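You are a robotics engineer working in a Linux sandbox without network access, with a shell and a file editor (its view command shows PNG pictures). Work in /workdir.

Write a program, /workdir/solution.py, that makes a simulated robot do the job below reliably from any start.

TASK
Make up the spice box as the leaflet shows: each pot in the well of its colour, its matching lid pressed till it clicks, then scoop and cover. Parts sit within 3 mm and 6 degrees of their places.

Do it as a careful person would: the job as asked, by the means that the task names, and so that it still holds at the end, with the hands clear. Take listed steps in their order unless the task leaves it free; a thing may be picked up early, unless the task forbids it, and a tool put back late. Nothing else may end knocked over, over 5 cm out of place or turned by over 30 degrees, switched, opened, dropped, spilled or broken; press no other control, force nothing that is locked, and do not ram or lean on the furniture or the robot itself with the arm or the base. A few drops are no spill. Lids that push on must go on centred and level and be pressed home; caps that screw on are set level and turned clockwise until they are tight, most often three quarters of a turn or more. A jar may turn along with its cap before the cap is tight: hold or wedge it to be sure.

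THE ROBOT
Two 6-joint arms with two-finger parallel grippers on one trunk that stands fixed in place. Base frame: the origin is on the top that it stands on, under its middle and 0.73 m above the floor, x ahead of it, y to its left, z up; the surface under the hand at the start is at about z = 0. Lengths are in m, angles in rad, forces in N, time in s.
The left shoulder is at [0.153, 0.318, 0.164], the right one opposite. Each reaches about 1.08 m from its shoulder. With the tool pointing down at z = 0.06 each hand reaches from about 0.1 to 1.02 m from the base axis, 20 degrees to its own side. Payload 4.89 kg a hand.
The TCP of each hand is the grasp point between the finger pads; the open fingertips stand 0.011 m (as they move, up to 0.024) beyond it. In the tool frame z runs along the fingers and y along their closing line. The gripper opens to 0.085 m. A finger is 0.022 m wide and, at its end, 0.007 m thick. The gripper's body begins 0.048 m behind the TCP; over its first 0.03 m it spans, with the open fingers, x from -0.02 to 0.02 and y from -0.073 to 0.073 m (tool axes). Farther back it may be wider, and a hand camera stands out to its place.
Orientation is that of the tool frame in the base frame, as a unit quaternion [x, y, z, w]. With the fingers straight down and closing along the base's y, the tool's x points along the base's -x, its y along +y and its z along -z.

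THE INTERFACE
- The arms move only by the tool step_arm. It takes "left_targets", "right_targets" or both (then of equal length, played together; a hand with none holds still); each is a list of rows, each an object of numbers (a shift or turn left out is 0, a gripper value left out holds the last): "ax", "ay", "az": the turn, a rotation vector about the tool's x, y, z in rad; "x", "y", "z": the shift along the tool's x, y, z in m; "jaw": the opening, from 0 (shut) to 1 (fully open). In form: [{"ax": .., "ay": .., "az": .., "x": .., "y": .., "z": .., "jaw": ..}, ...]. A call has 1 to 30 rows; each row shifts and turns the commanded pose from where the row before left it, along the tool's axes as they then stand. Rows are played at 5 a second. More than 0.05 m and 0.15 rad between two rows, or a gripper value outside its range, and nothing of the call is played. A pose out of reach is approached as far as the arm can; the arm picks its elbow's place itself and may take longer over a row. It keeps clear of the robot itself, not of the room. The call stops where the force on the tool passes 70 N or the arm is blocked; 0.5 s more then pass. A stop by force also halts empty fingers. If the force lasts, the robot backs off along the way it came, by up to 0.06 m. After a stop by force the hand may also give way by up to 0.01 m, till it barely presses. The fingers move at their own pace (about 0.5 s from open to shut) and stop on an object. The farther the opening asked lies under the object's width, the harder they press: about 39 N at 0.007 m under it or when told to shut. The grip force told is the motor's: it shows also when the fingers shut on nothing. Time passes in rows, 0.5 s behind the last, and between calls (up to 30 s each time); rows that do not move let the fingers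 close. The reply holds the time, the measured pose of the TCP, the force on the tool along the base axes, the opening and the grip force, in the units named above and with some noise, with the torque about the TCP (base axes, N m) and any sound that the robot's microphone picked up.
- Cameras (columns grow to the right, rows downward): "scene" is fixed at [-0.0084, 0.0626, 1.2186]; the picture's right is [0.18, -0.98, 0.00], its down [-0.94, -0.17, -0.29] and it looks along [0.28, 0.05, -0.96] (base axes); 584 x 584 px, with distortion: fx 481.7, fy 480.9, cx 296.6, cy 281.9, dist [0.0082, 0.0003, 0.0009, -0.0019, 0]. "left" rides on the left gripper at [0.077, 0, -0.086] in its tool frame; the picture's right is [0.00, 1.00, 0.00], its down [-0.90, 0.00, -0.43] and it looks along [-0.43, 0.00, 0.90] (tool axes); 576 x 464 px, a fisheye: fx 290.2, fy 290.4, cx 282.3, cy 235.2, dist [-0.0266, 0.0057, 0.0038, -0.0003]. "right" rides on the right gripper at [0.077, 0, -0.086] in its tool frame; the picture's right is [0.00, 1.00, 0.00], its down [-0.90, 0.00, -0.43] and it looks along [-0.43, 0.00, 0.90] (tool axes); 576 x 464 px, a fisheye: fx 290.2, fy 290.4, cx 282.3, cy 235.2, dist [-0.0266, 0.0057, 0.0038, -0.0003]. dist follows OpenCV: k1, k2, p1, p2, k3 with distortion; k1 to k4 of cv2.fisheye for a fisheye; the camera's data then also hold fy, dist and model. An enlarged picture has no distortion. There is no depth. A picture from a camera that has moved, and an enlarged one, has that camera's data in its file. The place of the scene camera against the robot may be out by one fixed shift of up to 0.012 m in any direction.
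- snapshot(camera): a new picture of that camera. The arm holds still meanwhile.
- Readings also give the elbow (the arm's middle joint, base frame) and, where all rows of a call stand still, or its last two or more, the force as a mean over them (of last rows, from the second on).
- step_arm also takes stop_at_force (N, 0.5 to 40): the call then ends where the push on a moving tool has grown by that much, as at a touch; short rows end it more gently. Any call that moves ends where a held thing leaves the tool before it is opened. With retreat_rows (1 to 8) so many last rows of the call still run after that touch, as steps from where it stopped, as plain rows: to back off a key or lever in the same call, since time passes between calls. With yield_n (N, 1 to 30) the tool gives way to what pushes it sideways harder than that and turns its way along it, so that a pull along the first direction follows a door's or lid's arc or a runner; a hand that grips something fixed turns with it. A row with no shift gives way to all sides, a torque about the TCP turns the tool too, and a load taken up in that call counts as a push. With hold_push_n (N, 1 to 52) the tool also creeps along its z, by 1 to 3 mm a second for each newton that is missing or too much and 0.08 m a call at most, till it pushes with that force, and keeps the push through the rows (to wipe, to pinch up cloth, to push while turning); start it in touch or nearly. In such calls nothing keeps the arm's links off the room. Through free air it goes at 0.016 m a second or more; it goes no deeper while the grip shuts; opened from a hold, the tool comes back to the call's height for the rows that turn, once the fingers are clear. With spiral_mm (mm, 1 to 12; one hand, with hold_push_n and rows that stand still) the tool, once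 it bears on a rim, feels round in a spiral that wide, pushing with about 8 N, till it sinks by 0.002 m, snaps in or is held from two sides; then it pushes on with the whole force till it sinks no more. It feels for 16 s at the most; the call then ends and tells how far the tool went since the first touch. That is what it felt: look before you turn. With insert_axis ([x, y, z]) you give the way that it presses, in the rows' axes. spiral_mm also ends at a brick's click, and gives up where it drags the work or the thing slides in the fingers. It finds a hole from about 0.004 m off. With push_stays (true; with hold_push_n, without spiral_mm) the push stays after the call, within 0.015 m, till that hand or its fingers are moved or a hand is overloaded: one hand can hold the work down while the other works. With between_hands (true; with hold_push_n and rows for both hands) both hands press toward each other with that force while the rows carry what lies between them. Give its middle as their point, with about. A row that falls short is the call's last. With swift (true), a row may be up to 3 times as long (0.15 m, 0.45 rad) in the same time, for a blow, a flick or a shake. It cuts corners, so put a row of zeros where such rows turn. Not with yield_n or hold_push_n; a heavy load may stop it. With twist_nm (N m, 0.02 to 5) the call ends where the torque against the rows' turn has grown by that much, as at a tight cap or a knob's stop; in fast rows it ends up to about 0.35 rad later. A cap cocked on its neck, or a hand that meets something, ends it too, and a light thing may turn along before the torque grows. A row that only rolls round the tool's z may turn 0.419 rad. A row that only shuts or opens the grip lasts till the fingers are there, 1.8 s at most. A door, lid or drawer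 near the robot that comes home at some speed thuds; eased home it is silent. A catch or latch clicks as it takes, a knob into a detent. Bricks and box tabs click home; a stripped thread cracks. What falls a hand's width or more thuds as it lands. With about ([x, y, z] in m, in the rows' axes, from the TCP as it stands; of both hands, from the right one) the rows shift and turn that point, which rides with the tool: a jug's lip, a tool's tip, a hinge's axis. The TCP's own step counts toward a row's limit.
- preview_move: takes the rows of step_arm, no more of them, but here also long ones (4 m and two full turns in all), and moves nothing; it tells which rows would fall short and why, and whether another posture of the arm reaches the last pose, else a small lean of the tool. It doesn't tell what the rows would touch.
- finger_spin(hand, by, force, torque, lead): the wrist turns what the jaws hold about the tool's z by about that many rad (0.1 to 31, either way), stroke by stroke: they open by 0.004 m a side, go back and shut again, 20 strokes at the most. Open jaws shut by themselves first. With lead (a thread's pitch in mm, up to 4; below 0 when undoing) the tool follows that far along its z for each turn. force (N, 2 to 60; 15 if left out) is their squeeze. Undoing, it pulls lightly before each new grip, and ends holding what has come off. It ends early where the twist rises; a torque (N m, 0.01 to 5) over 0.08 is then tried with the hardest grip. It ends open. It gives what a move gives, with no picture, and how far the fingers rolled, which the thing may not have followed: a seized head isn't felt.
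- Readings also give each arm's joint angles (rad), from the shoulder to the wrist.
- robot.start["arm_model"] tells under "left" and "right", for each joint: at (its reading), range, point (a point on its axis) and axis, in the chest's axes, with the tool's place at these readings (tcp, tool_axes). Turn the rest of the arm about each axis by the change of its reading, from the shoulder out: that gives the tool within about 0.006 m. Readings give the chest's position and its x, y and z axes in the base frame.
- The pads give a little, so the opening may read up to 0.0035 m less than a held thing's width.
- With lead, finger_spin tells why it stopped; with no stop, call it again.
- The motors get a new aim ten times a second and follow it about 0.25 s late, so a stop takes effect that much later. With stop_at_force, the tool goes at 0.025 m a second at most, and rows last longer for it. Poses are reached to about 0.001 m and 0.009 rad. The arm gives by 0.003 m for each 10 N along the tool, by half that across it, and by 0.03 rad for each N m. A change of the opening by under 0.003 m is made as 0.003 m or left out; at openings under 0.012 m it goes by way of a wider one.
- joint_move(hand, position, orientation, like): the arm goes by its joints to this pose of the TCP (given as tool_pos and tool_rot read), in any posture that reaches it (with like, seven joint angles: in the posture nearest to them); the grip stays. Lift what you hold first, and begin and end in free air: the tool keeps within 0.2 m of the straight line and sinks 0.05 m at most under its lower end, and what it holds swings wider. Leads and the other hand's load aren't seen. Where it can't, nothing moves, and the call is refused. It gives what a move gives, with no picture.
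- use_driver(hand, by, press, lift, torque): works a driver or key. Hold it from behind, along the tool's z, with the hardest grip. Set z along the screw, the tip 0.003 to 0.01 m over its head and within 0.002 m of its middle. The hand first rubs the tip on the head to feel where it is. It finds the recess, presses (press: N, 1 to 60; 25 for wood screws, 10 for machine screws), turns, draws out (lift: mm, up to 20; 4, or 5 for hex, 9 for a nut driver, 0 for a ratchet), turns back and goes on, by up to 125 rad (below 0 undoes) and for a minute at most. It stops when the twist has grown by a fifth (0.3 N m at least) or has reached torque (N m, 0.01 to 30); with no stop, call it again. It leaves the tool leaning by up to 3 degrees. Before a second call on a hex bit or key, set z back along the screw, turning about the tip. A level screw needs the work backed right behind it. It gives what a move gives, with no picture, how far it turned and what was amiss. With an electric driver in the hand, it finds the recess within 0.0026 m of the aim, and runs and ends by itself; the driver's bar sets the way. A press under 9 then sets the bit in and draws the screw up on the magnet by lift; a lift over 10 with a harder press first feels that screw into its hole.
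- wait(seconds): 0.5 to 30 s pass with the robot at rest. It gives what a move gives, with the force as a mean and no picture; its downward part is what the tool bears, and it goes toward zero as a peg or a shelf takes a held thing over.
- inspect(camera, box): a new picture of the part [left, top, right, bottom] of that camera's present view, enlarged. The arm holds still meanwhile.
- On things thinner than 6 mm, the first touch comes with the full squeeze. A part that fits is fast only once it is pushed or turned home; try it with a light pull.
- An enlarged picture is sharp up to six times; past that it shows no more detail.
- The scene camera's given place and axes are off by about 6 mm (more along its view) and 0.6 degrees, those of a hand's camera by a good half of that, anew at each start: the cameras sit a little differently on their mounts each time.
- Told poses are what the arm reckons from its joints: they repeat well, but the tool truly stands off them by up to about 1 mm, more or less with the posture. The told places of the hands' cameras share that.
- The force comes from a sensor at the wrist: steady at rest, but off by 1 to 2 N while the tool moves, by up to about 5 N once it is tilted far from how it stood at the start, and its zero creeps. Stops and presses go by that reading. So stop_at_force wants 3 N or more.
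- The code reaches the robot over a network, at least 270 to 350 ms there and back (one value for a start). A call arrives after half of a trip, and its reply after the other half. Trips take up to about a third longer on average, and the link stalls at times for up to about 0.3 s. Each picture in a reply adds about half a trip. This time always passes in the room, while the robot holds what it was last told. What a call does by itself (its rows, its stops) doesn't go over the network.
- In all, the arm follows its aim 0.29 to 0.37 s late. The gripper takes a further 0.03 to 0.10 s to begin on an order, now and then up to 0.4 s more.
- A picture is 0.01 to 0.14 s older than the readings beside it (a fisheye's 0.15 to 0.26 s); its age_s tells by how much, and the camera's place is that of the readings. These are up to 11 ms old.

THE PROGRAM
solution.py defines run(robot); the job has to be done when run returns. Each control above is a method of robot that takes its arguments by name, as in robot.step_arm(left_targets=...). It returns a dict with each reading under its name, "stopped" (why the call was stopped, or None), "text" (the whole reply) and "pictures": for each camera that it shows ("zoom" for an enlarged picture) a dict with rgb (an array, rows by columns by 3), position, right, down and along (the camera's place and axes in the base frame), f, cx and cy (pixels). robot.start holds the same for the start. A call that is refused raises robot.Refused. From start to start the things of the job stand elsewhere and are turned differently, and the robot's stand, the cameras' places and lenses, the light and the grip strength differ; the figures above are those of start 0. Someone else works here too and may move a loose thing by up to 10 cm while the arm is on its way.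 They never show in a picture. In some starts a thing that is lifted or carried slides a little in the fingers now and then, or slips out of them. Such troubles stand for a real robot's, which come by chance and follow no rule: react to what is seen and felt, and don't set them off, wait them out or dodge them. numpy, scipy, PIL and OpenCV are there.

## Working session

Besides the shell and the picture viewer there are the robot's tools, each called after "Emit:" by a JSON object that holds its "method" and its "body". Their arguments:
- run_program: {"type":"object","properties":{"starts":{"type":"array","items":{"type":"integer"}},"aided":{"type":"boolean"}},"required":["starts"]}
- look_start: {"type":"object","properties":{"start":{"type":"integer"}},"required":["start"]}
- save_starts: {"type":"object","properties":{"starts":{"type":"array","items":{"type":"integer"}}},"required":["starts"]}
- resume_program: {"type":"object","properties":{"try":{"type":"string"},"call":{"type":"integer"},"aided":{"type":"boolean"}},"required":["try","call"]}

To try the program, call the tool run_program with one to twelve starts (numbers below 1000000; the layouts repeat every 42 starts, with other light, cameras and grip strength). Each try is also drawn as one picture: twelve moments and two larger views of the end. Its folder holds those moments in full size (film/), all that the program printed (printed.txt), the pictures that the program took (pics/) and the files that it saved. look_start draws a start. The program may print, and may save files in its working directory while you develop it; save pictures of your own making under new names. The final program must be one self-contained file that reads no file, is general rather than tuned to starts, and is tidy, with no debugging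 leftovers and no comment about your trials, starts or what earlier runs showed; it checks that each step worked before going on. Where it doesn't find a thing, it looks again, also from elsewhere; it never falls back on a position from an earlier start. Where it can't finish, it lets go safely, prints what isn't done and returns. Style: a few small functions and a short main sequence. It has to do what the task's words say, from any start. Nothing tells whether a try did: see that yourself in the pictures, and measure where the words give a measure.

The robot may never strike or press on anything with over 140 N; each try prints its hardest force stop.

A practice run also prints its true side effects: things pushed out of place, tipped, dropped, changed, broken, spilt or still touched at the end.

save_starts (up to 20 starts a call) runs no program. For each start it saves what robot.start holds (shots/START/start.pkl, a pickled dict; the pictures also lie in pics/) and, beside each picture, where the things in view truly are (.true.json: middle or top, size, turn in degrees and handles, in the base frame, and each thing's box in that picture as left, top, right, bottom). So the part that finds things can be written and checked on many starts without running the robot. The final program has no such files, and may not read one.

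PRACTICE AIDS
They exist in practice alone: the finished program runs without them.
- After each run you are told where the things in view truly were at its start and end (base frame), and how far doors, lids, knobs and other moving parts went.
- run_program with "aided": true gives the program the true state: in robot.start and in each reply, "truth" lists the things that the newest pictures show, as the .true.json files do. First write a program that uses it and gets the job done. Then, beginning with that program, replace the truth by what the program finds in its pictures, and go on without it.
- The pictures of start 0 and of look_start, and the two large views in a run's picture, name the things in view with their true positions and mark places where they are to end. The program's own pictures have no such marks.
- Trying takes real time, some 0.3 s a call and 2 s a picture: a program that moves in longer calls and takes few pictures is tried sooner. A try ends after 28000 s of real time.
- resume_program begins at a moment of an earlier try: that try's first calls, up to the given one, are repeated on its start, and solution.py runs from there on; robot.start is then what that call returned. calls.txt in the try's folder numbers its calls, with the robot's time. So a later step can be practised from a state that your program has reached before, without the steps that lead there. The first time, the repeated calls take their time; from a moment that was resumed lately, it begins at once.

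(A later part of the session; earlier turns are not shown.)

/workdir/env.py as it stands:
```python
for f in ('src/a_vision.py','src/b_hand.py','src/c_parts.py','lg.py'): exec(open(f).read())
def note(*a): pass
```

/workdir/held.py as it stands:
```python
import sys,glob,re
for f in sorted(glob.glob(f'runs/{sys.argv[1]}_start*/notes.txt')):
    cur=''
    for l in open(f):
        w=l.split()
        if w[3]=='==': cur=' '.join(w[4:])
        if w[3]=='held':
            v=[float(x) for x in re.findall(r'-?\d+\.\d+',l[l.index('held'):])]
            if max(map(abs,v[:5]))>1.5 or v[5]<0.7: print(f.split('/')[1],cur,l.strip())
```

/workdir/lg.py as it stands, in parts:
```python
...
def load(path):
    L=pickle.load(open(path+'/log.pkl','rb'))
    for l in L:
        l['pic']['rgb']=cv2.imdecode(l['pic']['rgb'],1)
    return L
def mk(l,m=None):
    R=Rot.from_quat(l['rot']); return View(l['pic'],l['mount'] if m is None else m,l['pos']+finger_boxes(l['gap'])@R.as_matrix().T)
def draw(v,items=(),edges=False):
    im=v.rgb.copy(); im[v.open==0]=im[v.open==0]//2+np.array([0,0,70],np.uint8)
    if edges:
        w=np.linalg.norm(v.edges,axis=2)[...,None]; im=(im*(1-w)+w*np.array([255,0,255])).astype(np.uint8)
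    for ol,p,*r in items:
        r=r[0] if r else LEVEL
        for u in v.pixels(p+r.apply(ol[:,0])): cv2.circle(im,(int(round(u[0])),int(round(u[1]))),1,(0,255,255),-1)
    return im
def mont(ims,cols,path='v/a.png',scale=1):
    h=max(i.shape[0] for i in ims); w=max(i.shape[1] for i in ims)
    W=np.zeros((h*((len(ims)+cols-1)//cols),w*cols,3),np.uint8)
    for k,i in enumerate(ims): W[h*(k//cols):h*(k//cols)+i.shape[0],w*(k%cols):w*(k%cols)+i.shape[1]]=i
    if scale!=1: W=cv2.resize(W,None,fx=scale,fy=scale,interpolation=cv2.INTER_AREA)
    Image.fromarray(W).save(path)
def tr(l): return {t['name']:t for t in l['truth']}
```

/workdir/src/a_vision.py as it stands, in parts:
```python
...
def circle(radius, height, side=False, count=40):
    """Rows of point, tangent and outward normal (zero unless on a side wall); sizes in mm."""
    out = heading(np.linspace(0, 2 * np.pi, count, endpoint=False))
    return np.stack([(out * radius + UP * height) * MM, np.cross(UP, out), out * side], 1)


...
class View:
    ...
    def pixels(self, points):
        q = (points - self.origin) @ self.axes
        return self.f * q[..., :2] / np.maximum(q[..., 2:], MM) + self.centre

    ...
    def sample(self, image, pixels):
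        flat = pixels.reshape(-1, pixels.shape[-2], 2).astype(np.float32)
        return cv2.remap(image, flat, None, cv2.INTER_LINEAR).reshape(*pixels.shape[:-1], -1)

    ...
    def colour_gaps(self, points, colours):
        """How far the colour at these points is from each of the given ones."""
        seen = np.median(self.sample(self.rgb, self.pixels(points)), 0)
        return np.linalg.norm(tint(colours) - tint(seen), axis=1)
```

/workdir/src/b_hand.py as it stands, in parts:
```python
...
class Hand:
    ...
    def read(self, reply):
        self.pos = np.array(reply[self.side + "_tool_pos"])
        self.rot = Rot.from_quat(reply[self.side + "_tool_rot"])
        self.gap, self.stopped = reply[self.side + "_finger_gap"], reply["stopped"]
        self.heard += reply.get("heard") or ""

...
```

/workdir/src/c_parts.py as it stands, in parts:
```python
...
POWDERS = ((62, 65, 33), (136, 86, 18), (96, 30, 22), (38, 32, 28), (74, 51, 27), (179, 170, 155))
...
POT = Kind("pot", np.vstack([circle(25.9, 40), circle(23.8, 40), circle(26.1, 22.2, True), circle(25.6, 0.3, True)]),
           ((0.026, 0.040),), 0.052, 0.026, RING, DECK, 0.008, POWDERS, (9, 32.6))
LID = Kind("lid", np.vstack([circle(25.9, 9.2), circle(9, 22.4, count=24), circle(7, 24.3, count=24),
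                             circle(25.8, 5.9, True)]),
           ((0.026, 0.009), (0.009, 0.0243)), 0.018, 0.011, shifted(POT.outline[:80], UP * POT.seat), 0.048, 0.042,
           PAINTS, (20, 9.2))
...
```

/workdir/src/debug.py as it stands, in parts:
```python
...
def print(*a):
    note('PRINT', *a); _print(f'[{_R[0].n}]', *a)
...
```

Emit:
{"method": "run_program", "body": {"starts": [2,3,4,5,6,8,10,11,12,13,14,15], "aided": true}}

```text
start 2: the program ran to its end; ended at 849 s after 477 calls; force stops 0; side effects: none; picture: runs/016_start2/film.png
truly, at the start (base frame, m): spice box base middle [0.363, -0.073, 0.013], turned -91.0 degrees; chilli pot middle [0.395, 0.25, 0.024], turned -95.0 degrees; turmeric pot middle [0.319, 0.345, 0.024], turned -95.0 degrees; mint pot middle [0.387, 0.164, 0.024], turned -95.0 degrees; salt pot middle [0.302, 0.172, 0.024], turned -95.0 degrees; cumin pot middle [0.31, 0.259, 0.024], turned -95.0 degrees; pepper pot middle [0.403, 0.337, 0.024], turned -95.0 degrees; spice scoop middle [0.47, 0.243, 0.034], turned -95.0 degrees; spice box cover middle [0.38, -0.348, 0.05], turned -92.0 degrees; chilli lid middle [0.225, 0.267, 0.016], turned -95.0 degrees; turmeric lid middle [0.216, -0.43, 0.016], turned -92.0 degrees; mint lid middle [0.221, -0.256, 0.016], turned -92.0 degrees; salt lid middle [0.233, 0.353, 0.016], turned -95.0 degrees; cumin lid middle [0.216, 0.18, 0.016], turned -95.0 degrees; pepper lid middle [0.218, -0.343, 0.016], turned -92.0 degrees; spice box leaflet middle [0.625, -0.06, 0.133], turned -90.0 degrees
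truly, at the end (base frame, m): spice box base middle [0.363, -0.073, 0.013], turned -91.0 degrees; chilli pot middle [0.362, -0.14, 0.028], turned -69.0 degrees; turmeric pot middle [0.421, -0.107, 0.028], turned -112.0 degrees; mint pot middle [0.423, -0.04, 0.028], turned -109.0 degrees; salt pot middle [0.365, -0.006, 0.028], turned -60.0 degrees; cumin pot middle [0.307, -0.039, 0.028], turned -117.0 degrees; pepper pot middle [0.305, -0.105, 0.028], turned -147.0 degrees; spice scoop middle [0.363, -0.073, 0.038], turned -130.0 degrees; spice box cover middle [0.363, -0.072, 0.054], turned -55.0 degrees; chilli lid middle [0.362, -0.14, 0.054], turned -114.0 degrees; turmeric lid middle [0.422, -0.107, 0.055], turned 5.0 degrees; mint lid middle [0.423, -0.04, 0.055], turned 120.0 degrees; salt lid middle [0.365, -0.006, 0.055], turned -39.0 degrees; cumin lid middle [0.307, -0.039, 0.055], turned -100.0 degrees; pepper lid middle [0.306, -0.106, 0.055], turned 47.0 degrees; spice cover tray middle [0.339, -0.347, 0.006], turned -92.0 degrees
[279] the chilli lid is not where it was
[477] The spice box is made up.
calls 477 pictures 143 time 848.6

start 3: the program ran to its end; ended at 918 s after 530 calls; force stops 0; side effects: none; picture: runs/016_start3/film.png
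truly, at the start (base frame, m): spice box base middle [0.366, -0.11, 0.013], turned -85.0 degrees; chilli pot middle [0.398, 0.166, 0.024], turned -93.0 degrees; turmeric pot middle [0.318, 0.258, 0.024], turned -93.0 degrees; mint pot middle [0.393, 0.079, 0.024], turned -93.0 degrees; salt pot middle [0.308, 0.084, 0.024], turned -93.0 degrees; cumin pot middle [0.313, 0.171, 0.024], turned -93.0 degrees; pepper pot middle [0.403, 0.253, 0.024], turned -93.0 degrees; spice scoop middle [0.473, 0.162, 0.034], turned -93.0 degrees; spice box cover middle [0.362, -0.425, 0.05], turned -101.0 degrees; chilli lid middle [0.227, 0.176, 0.016], turned -93.0 degrees; turmeric lid middle [0.187, -0.481, 0.016], turned -101.0 degrees; mint lid middle [0.219, -0.31, 0.016], turned -101.0 degrees; salt lid middle [0.232, 0.263, 0.016], turned -93.0 degrees; cumin lid middle [0.222, 0.09, 0.016], turned -93.0 degrees; pepper lid middle [0.203, -0.395, 0.016], turned -101.0 degrees; spice box leaflet middle [0.625, -0.11, 0.133], turned -90.0 degrees
truly, at the end (base frame, m): spice box base middle [0.367, -0.11, 0.013], turned -85.0 degrees; chilli pot middle [0.373, -0.177, 0.028], turned -164.0 degrees; turmeric pot middle [0.427, -0.138, 0.028], turned -156.0 degrees; mint pot middle [0.422, -0.071, 0.028], turned -105.0 degrees; salt pot middle [0.362, -0.044, 0.028], turned -44.0 degrees; cumin pot middle [0.306, -0.082, 0.028], turned -113.0 degrees; pepper pot middle [0.312, -0.148, 0.028], turned -133.0 degrees; spice scoop middle [0.367, -0.11, 0.038], turned -122.0 degrees; spice box cover middle [0.367, -0.11, 0.054], turned -54.0 degrees; chilli lid middle [0.372, -0.177, 0.055], turned -99.0 degrees; turmeric lid middle [0.427, -0.138, 0.055], turned -166.0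 degrees; mint lid middle [0.422, -0.071, 0.054], turned -39.0 degrees; salt lid middle [0.362, -0.045, 0.055], turned -86.0 degrees; cumin lid middle [0.306, -0.082, 0.054], turned -94.0 degrees; pepper lid middle [0.312, -0.148, 0.055], turned 34.0 degrees; spice cover tray middle [0.322, -0.418, 0.006], turned -101.0 degrees
[81] stopped stopped in row 5 (left hand): the held thing left the tool; the commanded pose is now the measured one
[81] the mint pot has left the fingers
[133] the turmeric pot is not where it was
[318] the place for the turmeric lid is not clear
[322] the place for the turmeric lid is not clear
[530] The spice box is made up.
calls 530 pictures 188 time 917.8

start 4: the program ran to its end; ended at 878 s after 464 calls; force stops 0; side effects: none; picture: runs/016_start4/film.png
truly, at the start (base frame, m): spice box base middle [0.343, -0.08, 0.013], turned -90.0 degrees; chilli pot middle [0.401, 0.233, 0.024], turned -93.0 degrees; turmeric pot middle [0.321, 0.324, 0.024], turned -93.0 degrees; mint pot middle [0.397, 0.146, 0.024], turned -93.0 degrees; salt pot middle [0.312, 0.15, 0.024], turned -93.0 degrees; cumin pot middle [0.316, 0.237, 0.024], turned -93.0 degrees; pepper pot middle [0.406, 0.319, 0.024], turned -93.0 degrees; spice scoop middle [0.476, 0.229, 0.034], turned -93.0 degrees; spice box cover middle [0.375, -0.369, 0.05], turned -93.0 degrees; chilli lid middle [0.23, 0.242, 0.016], turned -93.0 degrees; turmeric lid middle [0.209, -0.449, 0.016], turned -93.0 degrees; mint lid middle [0.217, -0.275, 0.016], turned -93.0 degrees; salt lid middle [0.235, 0.329, 0.016], turned -93.0 degrees; cumin lid middle [0.226, 0.155, 0.016], turned -93.0 degrees; pepper lid middle [0.213, -0.362, 0.016], turned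 -93.0 degrees; spice box leaflet middle [0.625, -0.06, 0.133], turned -90.0 degrees
truly, at the end (base frame, m): spice box base middle [0.344, -0.08, 0.013], turned -90.0 degrees; chilli pot middle [0.344, -0.148, 0.028], turned -68.0 degrees; turmeric pot middle [0.402, -0.114, 0.028], turned -115.0 degrees; mint pot middle [0.402, -0.047, 0.028], turned -108.0 degrees; salt pot middle [0.344, -0.014, 0.028], turned -58.0 degrees; cumin pot middle [0.286, -0.047, 0.028], turned -122.0 degrees; pepper pot middle [0.287, -0.113, 0.028], turned 174.0 degrees; spice scoop middle [0.344, -0.079, 0.038], turned -129.0 degrees; spice box cover middle [0.343, -0.079, 0.054], turned -52.0 degrees; chilli lid middle [0.344, -0.148, 0.054], turned -110.0 degrees; turmeric lid middle [0.402, -0.114, 0.054], turned -160.0 degrees; mint lid middle [0.402, -0.047, 0.055], turned -36.0 degrees; salt lid middle [0.344, -0.014, 0.054], turned -32.0 degrees; cumin lid middle [0.286, -0.047, 0.054], turned -99.0 degrees; pepper lid middle [0.287, -0.113, 0.055], turned -142.0 degrees; spice cover tray middle [0.334, -0.367, 0.006], turned -93.0 degrees
[144] the pepper pot is not where it was
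[464] The spice box is made up.
calls 464 pictures 143 time 877.4

start 5: the program ran to its end; ended at 945 s after 519 calls; force stops 0; side effects: none; picture: runs/016_start5/film.png
truly, at the start (base frame, m): spice box base middle [0.34, -0.06, 0.013], turned -90.0 degrees; chilli pot middle [0.394, 0.211, 0.024], turned -89.0 degrees; turmeric pot middle [0.308, 0.296, 0.024], turned -89.0 degrees; mint pot middle [0.396, 0.124, 0.024], turned -89.0 degrees; salt pot middle [0.311, 0.122, 0.024], turned -89.0 degrees; cumin pot middle [0.309, 0.209, 0.024], turned -89.0 degrees; pepper pot middle [0.393, 0.298, 0.024], turned -89.0 degrees; spice scoop middle [0.469, 0.212, 0.034], turned -89.0 degrees; spice box cover middle [0.372, -0.334, 0.05], turned -93.0 degrees; chilli lid middle [0.223, 0.208, 0.016], turned -89.0 degrees; turmeric lid middle [0.206, -0.414, 0.016], turned -93.0 degrees; mint lid middle [0.214, -0.24, 0.016], turned -93.0 degrees; salt lid middle [0.222, 0.295, 0.016], turned -89.0 degrees; cumin lid middle [0.225, 0.121, 0.016], turned -89.0 degrees; pepper lid middle [0.21, -0.327, 0.016], turned -93.0 degrees; spice box leaflet middle [0.63, -0.079, 0.133], turned -89.0 degrees
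truly, at the end (base frame, m): spice box base middle [0.341, -0.06, 0.013], turned -90.0 degrees; chilli pot middle [0.341, -0.128, 0.028], turned -67.0 degrees; turmeric pot middle [0.4, -0.093, 0.028], turned -112.0 degrees; mint pot middle [0.398, -0.026, 0.028], turned -100.0 degrees; salt pot middle [0.342, 0.006, 0.028], turned -49.0 degrees; cumin pot middle [0.283, -0.027, 0.028], turned -116.0 degrees; pepper pot middle [0.283, -0.093, 0.028], turned -133.0 degrees; spice scoop middle [0.341, -0.059, 0.038], turned -139.0 degrees; spice box cover middle [0.341, -0.06, 0.054], turned -56.0 degrees; chilli lid middle [0.341, -0.128, 0.054], turned -99.0 degrees; turmeric lid middle [0.4, -0.093, 0.054], turned 38.0 degrees; mint lid middle [0.398, -0.026, 0.054], turned 72.0 degrees; salt lid middle [0.342, 0.006, 0.054], turned -18.0 degrees; cumin lid middle [0.283, -0.027, 0.054], turned -92.0 degrees; pepper lid middle [0.283, -0.093, 0.054], turned 44.0 degrees; spice cover tray middle [0.331, -0.333, 0.006], turned -93.0 degrees
[138] the pepper pot is not where it was
[193] stopped stopped in row 5 (left hand): the held thing left the tool; the commanded pose is now the measured one
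[193] the cumin pot has left the fingers
[519] The spice box is made up.
calls 519 pictures 173 time 945.2

start 6: the program ran to its end; ended at 954 s after 511 calls; force stops 0; side effects: none; picture: runs/016_start6/film.png
truly, at the start (base frame, m): spice box base middle [0.364, -0.083, 0.013], turned -85.0 degrees; chilli pot middle [0.385, 0.227, 0.024], turned -94.0 degrees; turmeric pot middle [0.307, 0.319, 0.024], turned -94.0 degrees; mint pot middle [0.379, 0.14, 0.024], turned -94.0 degrees; salt pot middle [0.295, 0.146, 0.024], turned -94.0 degrees; cumin pot middle [0.301, 0.232, 0.024], turned -94.0 degrees; pepper pot middle [0.392, 0.313, 0.024], turned -94.0 degrees; spice scoop middle [0.46, 0.221, 0.034], turned -94.0 degrees; spice box cover middle [0.373, -0.361, 0.05], turned -89.0 degrees; chilli lid middle [0.215, 0.238, 0.016], turned -94.0 degrees; turmeric lid middle [0.212, -0.45, 0.016], turned -89.0 degrees; mint lid middle [0.21, -0.276, 0.016], turned -89.0 degrees; salt lid middle [0.221, 0.325, 0.016], turned -94.0 degrees; cumin lid middle [0.209, 0.152, 0.016], turned -94.0 degrees; pepper lid middle [0.211, -0.363, 0.016], turned -89.0 degrees; spice box leaflet middle [0.63, -0.052, 0.133], turned -90.0 degrees
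truly, at the end (base frame, m): spice box base middle [0.364, -0.083, 0.013], turned -85.0 degrees; chilli pot middle [0.371, -0.151, 0.028], turned -162.0 degrees; turmeric pot middle [0.426, -0.111, 0.028], turned -112.0 degrees; mint pot middle [0.42, -0.044, 0.028], turned -105.0 degrees; salt pot middle [0.359, -0.016, 0.028], turned -48.0 degrees; cumin pot middle [0.304, -0.056, 0.028], turned -119.0 degrees; pepper pot middle [0.31, -0.122, 0.028], turned -141.0 degrees; spice scoop middle [0.365, -0.083, 0.038], turned -130.0 degrees; spice box cover middle [0.364, -0.082, 0.054], turned -52.0 degrees; chilli lid middle [0.371, -0.151, 0.054], turned -91.0 degrees; turmeric lid middle [0.426, -0.111, 0.054], turned 14.0 degrees; mint lid middle [0.42, -0.044, 0.054], turned 4.0 degrees; salt lid middle [0.359, -0.016, 0.054], turned -29.0 degrees; cumin lid middle [0.304, -0.056, 0.054], turned -96.0 degrees; pepper lid middle [0.31, -0.122, 0.054], turned 53.0 degrees; spice cover tray middle [0.332, -0.362, 0.006], turned -89.0 degrees
[156] the pepper pot does not sit in its place
[511] The spice box is made up.
calls 511 pictures 160 time 954.1

start 8: the program ran to its end; ended at 843 s after 455 calls; force stops 0; side effects: none; picture: runs/016_start8/film.png
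truly, at the start (base frame, m): spice box base middle [0.34, -0.06, 0.013], turned -90.0 degrees; chilli pot middle [0.391, 0.223, 0.024], turned -88.0 degrees; turmeric pot middle [0.302, 0.306, 0.024], turned -88.0 degrees; mint pot middle [0.394, 0.136, 0.024], turned -88.0 degrees; salt pot middle [0.309, 0.132, 0.024], turned -88.0 degrees; cumin pot middle [0.306, 0.219, 0.024], turned -88.0 degrees; pepper pot middle [0.387, 0.309, 0.024], turned -88.0 degrees; spice scoop middle [0.466, 0.226, 0.034], turned -88.0 degrees; spice box cover middle [0.356, -0.345, 0.05], turned -95.0 degrees; chilli lid middle [0.22, 0.216, 0.016], turned -88.0 degrees; turmeric lid middle [0.186, -0.416, 0.016], turned -95.0 degrees; mint lid middle [0.203, -0.243, 0.016], turned -95.0 degrees; salt lid middle [0.216, 0.302, 0.016], turned -88.0 degrees; cumin lid middle [0.224, 0.129, 0.016], turned -88.0 degrees; pepper lid middle [0.195, -0.33, 0.016], turned -95.0 degrees; spice box leaflet middle [0.627, -0.047, 0.133], turned -92.0 degrees
truly, at the end (base frame, m): spice box base middle [0.341, -0.06, 0.013], turned -90.0 degrees; chilli pot middle [0.341, -0.128, 0.028], turned -68.0 degrees; turmeric pot middle [0.399, -0.093, 0.028], turned -111.0 degrees; mint pot middle [0.399, -0.025, 0.028], turned -100.0 degrees; salt pot middle [0.341, 0.006, 0.028], turned -49.0 degrees; cumin pot middle [0.283, -0.027, 0.028], turned -112.0 degrees; pepper pot middle [0.283, -0.092, 0.028], turned -135.0 degrees; spice scoop middle [0.341, -0.06, 0.038], turned -122.0 degrees; spice box cover middle [0.341, -0.06, 0.054], turned -57.0 degrees; chilli lid middle [0.341, -0.128, 0.054], turned -97.0 degrees; turmeric lid middle [0.399, -0.093, 0.054], turned 29.0 degrees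; mint lid middle [0.399, -0.025, 0.054], turned 53.0 degrees; salt lid middle [0.341, 0.006, 0.054], turned -17.0 degrees; cumin lid middle [0.283, -0.027, 0.054], turned -91.0 degrees; pepper lid middle [0.283, -0.092, 0.054], turned 40.0 degrees; spice cover tray middle [0.315, -0.341, 0.006], turned -95.0 degrees
[455] The spice box is made up.
calls 455 pictures 127 time 843.2

start 10: the program ran to its end; ended at 909 s after 477 calls; force stops 0; side effects: none; picture: runs/016_start10/film.png
truly, at the start (base frame, m): spice box base middle [0.36, -0.067, 0.013], turned -97.0 degrees; chilli pot middle [0.402, 0.221, 0.024], turned -89.0 degrees; turmeric pot middle [0.316, 0.307, 0.024], turned -89.0 degrees; mint pot middle [0.402, 0.134, 0.024], turned -89.0 degrees; salt pot middle [0.317, 0.133, 0.024], turned -89.0 degrees; cumin pot middle [0.317, 0.22, 0.024], turned -89.0 degrees; pepper pot middle [0.401, 0.308, 0.024], turned -89.0 degrees; spice scoop middle [0.477, 0.221, 0.034], turned -89.0 degrees; spice box cover middle [0.365, -0.357, 0.05], turned -87.0 degrees; chilli lid middle [0.231, 0.219, 0.016], turned -89.0 degrees; turmeric lid middle [0.208, -0.452, 0.016], turned -87.0 degrees; mint lid middle [0.199, -0.278, 0.016], turned -87.0 degrees; salt lid middle [0.23, 0.306, 0.016], turned -89.0 degrees; cumin lid middle [0.231, 0.132, 0.016], turned -89.0 degrees; pepper lid middle [0.203, -0.365, 0.016], turned -87.0 degrees; spice box leaflet middle [0.625, -0.06, 0.133], turned -90.0 degrees
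truly, at the end (base frame, m): spice box base middle [0.361, -0.067, 0.013], turned -97.0 degrees; chilli pot middle [0.353, -0.134, 0.028], turned -76.0 degrees; turmeric pot middle [0.415, -0.107, 0.028], turned -114.0 degrees; mint pot middle [0.423, -0.041, 0.028], turned -101.0 degrees; salt pot middle [0.37, -0.001, 0.028], turned -57.0 degrees; cumin pot middle [0.308, -0.027, 0.028], turned -124.0 degrees; pepper pot middle [0.3, -0.092, 0.028], turned -136.0 degrees; spice scoop middle [0.361, -0.066, 0.038], turned -124.0 degrees; spice box cover middle [0.361, -0.067, 0.054], turned -49.0 degrees; chilli lid middle [0.353, -0.134, 0.054], turned -101.0 degrees; turmeric lid middle [0.415, -0.107, 0.054], turned 34.0 degrees; mint lid middle [0.423, -0.041, 0.054], turned -41.0 degrees; salt lid middle [0.37, -0.001, 0.054], turned 33.0 degrees; cumin lid middle [0.308, -0.027, 0.054], turned -92.0 degrees; pepper lid middle [0.3, -0.092, 0.054], turned 50.0 degrees; spice cover tray middle [0.324, -0.359, 0.006], turned -87.0 degrees
[160] the cumin pot is not where it was
[477] The spice box is made up.
calls 477 pictures 155 time 909.0

start 11: the program ran to its end; ended at 817 s after 446 calls; force stops 0; side effects: none; picture: runs/016_start11/film.png
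truly, at the start (base frame, m): spice box base middle [0.363, -0.041, 0.013], turned -90.0 degrees; chilli pot middle [0.405, 0.24, 0.024], turned -91.0 degrees; turmeric pot middle [0.321, 0.329, 0.024], turned -91.0 degrees; mint pot middle [0.403, 0.153, 0.024], turned -91.0 degrees; salt pot middle [0.318, 0.155, 0.024], turned -91.0 degrees; cumin pot middle [0.32, 0.242, 0.024], turned -91.0 degrees; pepper pot middle [0.406, 0.327, 0.024], turned -91.0 degrees; spice scoop middle [0.48, 0.239, 0.034], turned -91.0 degrees; spice box cover middle [0.364, -0.366, 0.05], turned -92.0 degrees; chilli lid middle [0.234, 0.244, 0.016], turned -91.0 degrees; turmeric lid middle [0.198, -0.446, 0.016], turned -92.0 degrees; mint lid middle [0.205, -0.272, 0.016], turned -92.0 degrees; salt lid middle [0.235, 0.331, 0.016], turned -91.0 degrees; cumin lid middle [0.232, 0.157, 0.016], turned -91.0 degrees; pepper lid middle [0.202, -0.359, 0.016], turned -92.0 degrees; spice box leaflet middle [0.625, -0.06, 0.133], turned -90.0 degrees
truly, at the end (base frame, m): spice box base middle [0.364, -0.041, 0.013], turned -90.0 degrees; chilli pot middle [0.365, -0.109, 0.028], turned -66.0 degrees; turmeric pot middle [0.423, -0.074, 0.028], turned -111.0 degrees; mint pot middle [0.423, -0.007, 0.028], turned -104.0 degrees; salt pot middle [0.365, 0.025, 0.028], turned -53.0 degrees; cumin pot middle [0.306, -0.008, 0.028], turned -117.0 degrees; pepper pot middle [0.306, -0.074, 0.028], turned -140.0 degrees; spice scoop middle [0.364, -0.04, 0.038], turned -127.0 degrees; spice box cover middle [0.364, -0.041, 0.054], turned -51.0 degrees; chilli lid middle [0.365, -0.109, 0.054], turned 75.0 degrees; turmeric lid middle [0.423, -0.074, 0.054], turned 14.0 degrees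; mint lid middle [0.423, -0.007, 0.054], turned -179.0 degrees; salt lid middle [0.365, 0.025, 0.054], turned -27.0 degrees; cumin lid middle [0.306, -0.008, 0.054], turned -94.0 degrees; pepper lid middle [0.306, -0.074, 0.055], turned 44.0 degrees; spice cover tray middle [0.323, -0.364, 0.006], turned -92.0 degrees
[446] The spice box is made up.
calls 446 pictures 125 time 817.2

start 12: the program ran to its end; ended at 833 s after 447 calls; force stops 0; side effects: none; picture: runs/016_start12/film.png
truly, at the start (base frame, m): spice box base middle [0.348, -0.057, 0.013], turned -85.0 degrees; chilli pot middle [0.385, 0.222, 0.024], turned -93.0 degrees; turmeric pot middle [0.305, 0.313, 0.024], turned -93.0 degrees; mint pot middle [0.381, 0.135, 0.024], turned -93.0 degrees; salt pot middle [0.296, 0.139, 0.024], turned -93.0 degrees; cumin pot middle [0.3, 0.226, 0.024], turned -93.0 degrees; pepper pot middle [0.39, 0.309, 0.024], turned -93.0 degrees; spice scoop middle [0.46, 0.218, 0.034], turned -93.0 degrees; spice box cover middle [0.369, -0.354, 0.05], turned -94.0 degrees; chilli lid middle [0.214, 0.231, 0.016], turned -93.0 degrees; turmeric lid middle [0.201, -0.431, 0.016], turned -94.0 degrees; mint lid middle [0.212, -0.257, 0.016], turned -94.0 degrees; salt lid middle [0.219, 0.317, 0.016], turned -93.0 degrees; cumin lid middle [0.21, 0.144, 0.016], turned -93.0 degrees; pepper lid middle [0.207, -0.344, 0.016], turned -94.0 degrees; spice box leaflet middle [0.626, -0.05, 0.133], turned -92.0 degrees
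truly, at the end (base frame, m): spice box base middle [0.349, -0.057, 0.013], turned -85.0 degrees; chilli pot middle [0.354, -0.124, 0.028], turned -168.0 degrees; turmeric pot middle [0.41, -0.084, 0.028], turned -117.0 degrees; mint pot middle [0.404, -0.017, 0.028], turned -103.0 degrees; salt pot middle [0.343, 0.009, 0.028], turned -46.0 degrees; cumin pot middle [0.288, -0.028, 0.028], turned -117.0 degrees; pepper pot middle [0.295, -0.094, 0.028], turned -140.0 degrees; spice scoop middle [0.349, -0.056, 0.038], turned -126.0 degrees; spice box cover middle [0.349, -0.056, 0.054], turned -54.0 degrees; chilli lid middle [0.354, -0.123, 0.055], turned 68.0 degrees; turmeric lid middle [0.41, -0.084, 0.055], turned 44.0 degrees; mint lid middle [0.404, -0.017, 0.054], turned -54.0 degrees; salt lid middle [0.343, 0.009, 0.054], turned -26.0 degrees; cumin lid middle [0.288, -0.028, 0.054], turned -95.0 degrees; pepper lid middle [0.295, -0.094, 0.055], turned -141.0 degrees; spice cover tray middle [0.328, -0.351, 0.006], turned -94.0 degrees
[447] The spice box is made up.
calls 447 pictures 128 time 833.0

start 13: the program ran to its end; ended at 820 s after 455 calls; force stops 0; side effects: none; picture: runs/016_start13/film.png
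truly, at the start (base frame, m): spice box base middle [0.34, -0.11, 0.013], turned -90.0 degrees; chilli pot middle [0.393, 0.181, 0.024], turned -86.0 degrees; turmeric pot middle [0.302, 0.262, 0.024], turned -86.0 degrees; mint pot middle [0.399, 0.095, 0.024], turned -86.0 degrees; salt pot middle [0.314, 0.089, 0.024], turned -86.0 degrees; cumin pot middle [0.308, 0.176, 0.024], turned -86.0 degrees; pepper pot middle [0.387, 0.268, 0.024], turned -86.0 degrees; spice scoop middle [0.468, 0.186, 0.034], turned -86.0 degrees; spice box cover middle [0.373, -0.392, 0.05], turned -94.0 degrees; chilli lid middle [0.222, 0.17, 0.016], turned -86.0 degrees; turmeric lid middle [0.206, -0.468, 0.016], turned -94.0 degrees; mint lid middle [0.218, -0.294, 0.016], turned -94.0 degrees; salt lid middle [0.216, 0.257, 0.016], turned -86.0 degrees; cumin lid middle [0.228, 0.083, 0.016], turned -86.0 degrees; pepper lid middle [0.212, -0.381, 0.016], turned -94.0 degrees; spice box leaflet middle [0.634, -0.123, 0.133], turned -90.0 degrees
truly, at the end (base frame, m): spice box base middle [0.341, -0.11, 0.013], turned -90.0 degrees; chilli pot middle [0.342, -0.178, 0.028], turned -160.0 degrees; turmeric pot middle [0.4, -0.143, 0.028], turned -112.0 degrees; mint pot middle [0.399, -0.076, 0.028], turned -98.0 degrees; salt pot middle [0.341, -0.044, 0.028], turned -40.0 degrees; cumin pot middle [0.284, -0.077, 0.028], turned -107.0 degrees; pepper pot middle [0.284, -0.143, 0.028], turned -130.0 degrees; spice scoop middle [0.341, -0.11, 0.038], turned -119.0 degrees; spice box cover middle [0.341, -0.11, 0.054], turned -51.0 degrees; chilli lid middle [0.342, -0.178, 0.054], turned -94.0 degrees; turmeric lid middle [0.4, -0.143, 0.055], turned 24.0 degrees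; mint lid middle [0.399, -0.076, 0.054], turned -42.0 degrees; salt lid middle [0.341, -0.044, 0.054], turned -9.0 degrees; cumin lid middle [0.284, -0.077, 0.054], turned -89.0 degrees; pepper lid middle [0.284, -0.143, 0.054], turned -133.0 degrees; spice cover tray middle [0.332, -0.389, 0.006], turned -94.0 degrees
[455] The spice box is made up.
calls 455 pictures 134 time 819.4

start 14: the program ran to its end; ended at 824 s after 453 calls; force stops 0; side effects: none; picture: runs/016_start14/film.png
truly, at the start (base frame, m): spice box base middle [0.376, -0.062, 0.013], turned -93.0 degrees; chilli pot middle [0.388, 0.22, 0.024], turned -92.0 degrees; turmeric pot middle [0.307, 0.31, 0.024], turned -92.0 degrees; mint pot middle [0.385, 0.133, 0.024], turned -92.0 degrees; salt pot middle [0.3, 0.136, 0.024], turned -92.0 degrees; cumin pot middle [0.303, 0.223, 0.024], turned -92.0 degrees; pepper pot middle [0.392, 0.307, 0.024], turned -92.0 degrees; spice scoop middle [0.463, 0.217, 0.034], turned -92.0 degrees; spice box cover middle [0.371, -0.374, 0.05], turned -102.0 degrees; chilli lid middle [0.218, 0.226, 0.016], turned -92.0 degrees; turmeric lid middle [0.194, -0.426, 0.016], turned -102.0 degrees; mint lid middle [0.23, -0.256, 0.016], turned -102.0 degrees; salt lid middle [0.221, 0.313, 0.016], turned -92.0 degrees; cumin lid middle [0.214, 0.139, 0.016], turned -92.0 degrees; pepper lid middle [0.212, -0.341, 0.016], turned -102.0 degrees; spice box leaflet middle [0.625, -0.06, 0.133], turned -90.0 degrees
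truly, at the end (base frame, m): spice box base middle [0.377, -0.062, 0.013], turned -93.0 degrees; chilli pot middle [0.373, -0.13, 0.028], turned -68.0 degrees; turmeric pot middle [0.434, -0.099, 0.028], turned -115.0 degrees; mint pot middle [0.437, -0.032, 0.028], turned -101.0 degrees; salt pot middle [0.381, 0.005, 0.028], turned -50.0 degrees; cumin pot middle [0.321, -0.027, 0.028], turned -113.0 degrees; pepper pot middle [0.317, -0.092, 0.028], turned -136.0 degrees; spice scoop middle [0.376, -0.061, 0.038], turned -123.0 degrees; spice box cover middle [0.377, -0.062, 0.054], turned -61.0 degrees; chilli lid middle [0.373, -0.131, 0.055], turned 79.0 degrees; turmeric lid middle [0.434, -0.099, 0.055], turned 32.0 degrees; mint lid middle [0.437, -0.032, 0.054], turned -84.0 degrees; salt lid middle [0.381, 0.005, 0.054], turned -20.0 degrees; cumin lid middle [0.321, -0.027, 0.054], turned -91.0 degrees; pepper lid middle [0.317, -0.092, 0.054], turned -136.0 degrees; spice cover tray middle [0.331, -0.366, 0.006], turned -102.0 degrees
[453] The spice box is made up.
calls 453 pictures 129 time 824.2

start 15: the program ran to its end; ended at 1031 s after 548 calls; force stops 0; side effects: none; picture: runs/016_start15/film.png
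truly, at the start (base frame, m): spice box base middle [0.34, -0.06, 0.013], turned -90.0 degrees; chilli pot middle [0.399, 0.212, 0.024], turned -89.0 degrees; turmeric pot middle [0.312, 0.297, 0.024], turned -89.0 degrees; mint pot middle [0.401, 0.125, 0.024], turned -89.0 degrees; salt pot middle [0.316, 0.123, 0.024], turned -89.0 degrees; cumin pot middle [0.314, 0.21, 0.024], turned -89.0 degrees; pepper pot middle [0.397, 0.299, 0.024], turned -89.0 degrees; spice scoop middle [0.474, 0.213, 0.034], turned -89.0 degrees; spice box cover middle [0.358, -0.352, 0.05], turned -98.0 degrees; chilli lid middle [0.228, 0.208, 0.016], turned -89.0 degrees; turmeric lid middle [0.186, -0.417, 0.016], turned -98.0 degrees; mint lid middle [0.209, -0.244, 0.016], turned -98.0 degrees; salt lid middle [0.226, 0.295, 0.016], turned -89.0 degrees; cumin lid middle [0.23, 0.121, 0.016], turned -89.0 degrees; pepper lid middle [0.197, -0.33, 0.016], turned -98.0 degrees; spice box leaflet middle [0.625, -0.06, 0.133], turned -90.0 degrees
truly, at the end (base frame, m): spice box base middle [0.341, -0.06, 0.013], turned -90.0 degrees; chilli pot middle [0.341, -0.128, 0.028], turned -68.0 degrees; turmeric pot middle [0.399, -0.094, 0.028], turned -112.0 degrees; mint pot middle [0.4, -0.026, 0.028], turned -102.0 degrees; salt pot middle [0.341, 0.006, 0.028], turned -50.0 degrees; cumin pot middle [0.283, -0.027, 0.028], turned -113.0 degrees; pepper pot middle [0.283, -0.092, 0.028], turned -135.0 degrees; spice scoop middle [0.34, -0.06, 0.038], turned -123.0 degrees; spice box cover middle [0.341, -0.061, 0.054], turned -58.0 degrees; chilli lid middle [0.341, -0.129, 0.055], turned -108.0 degrees; turmeric lid middle [0.399, -0.094, 0.054], turned 5.0 degrees; mint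 lid middle [0.4, -0.026, 0.055], turned -76.0 degrees; salt lid middle [0.341, 0.006, 0.054], turned -18.0 degrees; cumin lid middle [0.284, -0.028, 0.055], turned -93.0 degrees; pepper lid middle [0.283, -0.092, 0.054], turned 128.0 degrees; spice cover tray middle [0.317, -0.346, 0.006], turned -98.0 degrees
[237] stopped stopped in row 17 (right hand): the arm was blocked (arm near the robot's body); the commanded pose is now the measured one
[237] the right hand did not get through
[291] the chilli lid is not where it was
[331] the chilli lid did not go in
[548] The spice box is made up.
calls 548 pictures 180 time 1030.6
```

```bash
cd /workdir; cat > ev.py <<'EOF'
import sys,glob
for f in sorted(glob.glob(f'runs/{sys.argv[1]}_start*/notes.txt')):
    L=open(f).read().split('\n')
    for i,l in enumerate(L):
        if 'PRINT' in l and 'made up' not in l and 'not where it was' not in l and 'stopped stopped' not in l:
            print('--',f.split('/')[1]); print('\n'.join(x[:130] for x in L[max(i-int(sys.argv[2]),0):i+1]))
EOF
python ev.py 016 4; python held.py 016
```

```text
-- 016_start15
 233 p81   442.8 press 35 snap [0.8 0.5 0.5]
 235 p81   445.7 == turmeric lid
 236 p81   445.7 pose turmeric lid [1.7 30.0]
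 237 p81   450.5 PRINT stopped stopped in row 17 (right hand): the arm was blocked (arm near the robot's body); the commanded pose
 237 p81   450.5 PRINT the right hand did not get through
-- 016_start15
 326 p119  611.4 track_base [-0.0015 0.0001 0.0000] 0.542
 327 p120  611.4 mouth [-1.6 0.8 0.0] 0.391
 328 p121  611.4 held [0.1 0.0 0.0] [0.1 0.1] 0.987
 331 p121  621.2 seated True [-0.1 0.1 4.6] 
 331 p121  621.2 PRINT the chilli lid did not go in
-- 016_start3
  76 p53   117.3 examine pot [0.3931 0.0794 0.0038] 0.996
  79 p53   123.8 grip 0.052 [0.0004 -0.0004 0.0004]
  80 p53   123.8 pose mint pot [-53.8 0.0]
  81 p53   126.0 PRINT stopped stopped in row 5 (left hand): the held thing left the tool; the commanded pose is now the measured 
  81 p53   126.0 PRINT the mint pot has left the fingers
-- 016_start3
 313 p143  522.7 grip 0.018 [-0.0002 -0.0002 -0.0002]
 314 p143  522.7 pose turmeric lid [127.6 30.0]
 317 p144  531.3 track_base [0.0009 -0.0006 0.0000] 0.656
 318 p145  531.3 mouth [-4.4 3.3 0.0] 0.478
 318 p145  531.3 PRINT the place for the turmeric lid is not clear
-- 016_start3
 318 p145  531.3 PRINT the place for the turmeric lid is not clear
 319 p145  531.3 pose turmeric lid [127.5 30.0]
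 321 p146  534.0 track_base [0.0002 -0.0002 0.0000] 0.671
 322 p147  534.0 mouth [-4.6 3.2 0.0] 0.470
 322 p147  534.0 PRINT the place for the turmeric lid is not clear
-- 016_start5
 188 p90   331.8 examine pot [0.3099 0.2102 0.0037] 1.005
 191 p90   338.8 grip 0.052 [0.0000 -0.0004 -0.0001]
 192 p90   338.8 pose cumin pot [-63.5 0.0]
 193 p90   340.9 PRINT stopped stopped in row 5 (left hand): the held thing left the tool; the commanded pose is now the measured 
 193 p90   340.9 PRINT the cumin pot has left the fingers
-- 016_start6
 145 p67   267.2 mouth [0.2 0.0 0.0] 0.925
 146 p68   267.2 held [0.2 -0.0 -0.3] [-0.1 0.0] 0.880
 153 p68   284.3 seated True [-0.7 -0.8 -0.2] 
 156 p69   287.8 examine pot [0.3086 -0.1218 0.0079] 0.907
 156 p69   287.8 PRINT the pepper pot does not sit in its place
016_start14 salt lid 383 p115  694.5 held [-0.7 -0.2 2.4] [2.8 1.8] 0.913
016_start15 chilli lid 337 p124  625.2 held [-0.6 0.9 -0.2] [2.1 -2.9] 0.975
016_start5 mint pot 78 p49   129.6 held [1.7 1.0 -0.7] [-0.5 -0.3] 0.943
016_start5 chilli lid 344 p141  615.6 held [0.3 0.4 1.8] [0.2 0.3] 0.951
016_start5 salt lid 450 p159  809.4 held [0.5 1.8 0.1] [0.3 0.1] 0.899
```

```bash
cd /workdir; cat > t17.py <<'EOF'
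exec(open('env.py').read())
o=[]
L=load('runs/016_start15'); v=mk(L[120]); g=L[120]['place']*[1,1,0]; o.append(draw(v,[(LID.mouth,g)],True)); print(tr(L[120])['chilli pot']['centre'],g)
L=load('runs/016_start3'); v=mk(L[145]); g=L[145]['place']*[1,1,0]; o.append(draw(v,[(LID.mouth,g)],True)); print(tr(L[145])['turmeric pot']['centre'],g)
L=load('runs/016_start6'); v=mk(L[69]); p=np.array([0.3086,-0.1218,0.0079]); o.append(draw(v)); print(v.colour_gaps(p+circle(*POT.patch)[:,0],POWDERS).round(2), np.median(v.sample(v.rgb,v.pixels(p+circle(*POT.patch)[:,0])),0), L[69]['place'])
mont(o,3)
EOF
python t17.py; awk '$1>=81 && $1<=135' runs/016_start3/notes.txt | grep -v "examine.* 0\.[0-5]..$" | cut -c1-100 | tail -32
```

```text
[0.34, -0.128, 0.028] [ 0.34081539 -0.12715018  0.        ]
[0.426, -0.139, 0.028] [ 0.42737365 -0.1381207   0.        ]
[0.38 0.72 1.1  0.26 0.46 0.26] [89.5 76.5 68.5] [ 0.3090333  -0.12144824  0.028     ]
  81 p53   126.0 PRINT stopped stopped in row 5 (left hand): the held thing left the tool; the comma
  81 p53   126.0 PRINT the mint pot has left the fingers
  85 p55   130.4 examine pot [0.3077 0.0849 0.0045] 0.999
  86 p56   130.4 examine pot [0.4037 0.2531 0.0038] 0.954
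  88 p58   130.4 examine pot [0.3981 0.1662 0.0036] 0.978
  89 p59   130.4 examine pot [0.3919 0.0803 0.0041] 1.004
  90 p60   130.4 examine pot [0.3189 0.2586 0.0039] 0.812
  92 p62   130.4 examine pot [0.3134 0.1717 0.0043] 1.006
  95 p65   130.4 examine lid [0.2274 0.1774 0.0033] 0.812
  96 p66   130.4 examine lid [0.2220 0.0905 0.0042] 0.794
  97 p67   130.4 examine lid [0.2332 0.2640 0.0039] 0.838
 107 p76   130.4 pose mint pot [-45.7 0.0]
 109 p77   162.1 examine pot [0.3925 0.0798 0.0039] 1.041
 112 p78   167.8 examine pot [0.3925 0.0796 0.0037] 1.026
 115 p78   174.5 grip 0.052 [-0.0000 0.0000 0.0011]
 116 p78   174.5 pose mint pot [-53.8 0.0]
 119 p79   180.1 track_base [0.0002 0.0005 0.0000] 0.807
 120 p80   180.1 mouth [0.3 -0.1 0.0] 0.947
 121 p81   180.1 held [0.2 -0.2 -0.2] [0.1 0.4] 0.858
 124 p81   192.2 seated True [0.2 0.3 -0.3] 
 127 p82   195.3 examine pot [0.4213 -0.0719 0.0077] 0.932
 127 p82   195.3 == turmeric pot
 128 p82   195.3 pose turmeric pot [-31.9 0.0]
 130 p83   200.4 examine pot [0.3186 0.2579 0.0036] 0.983
 133 p84   205.9 PRINT the turmeric pot is not where it was
```

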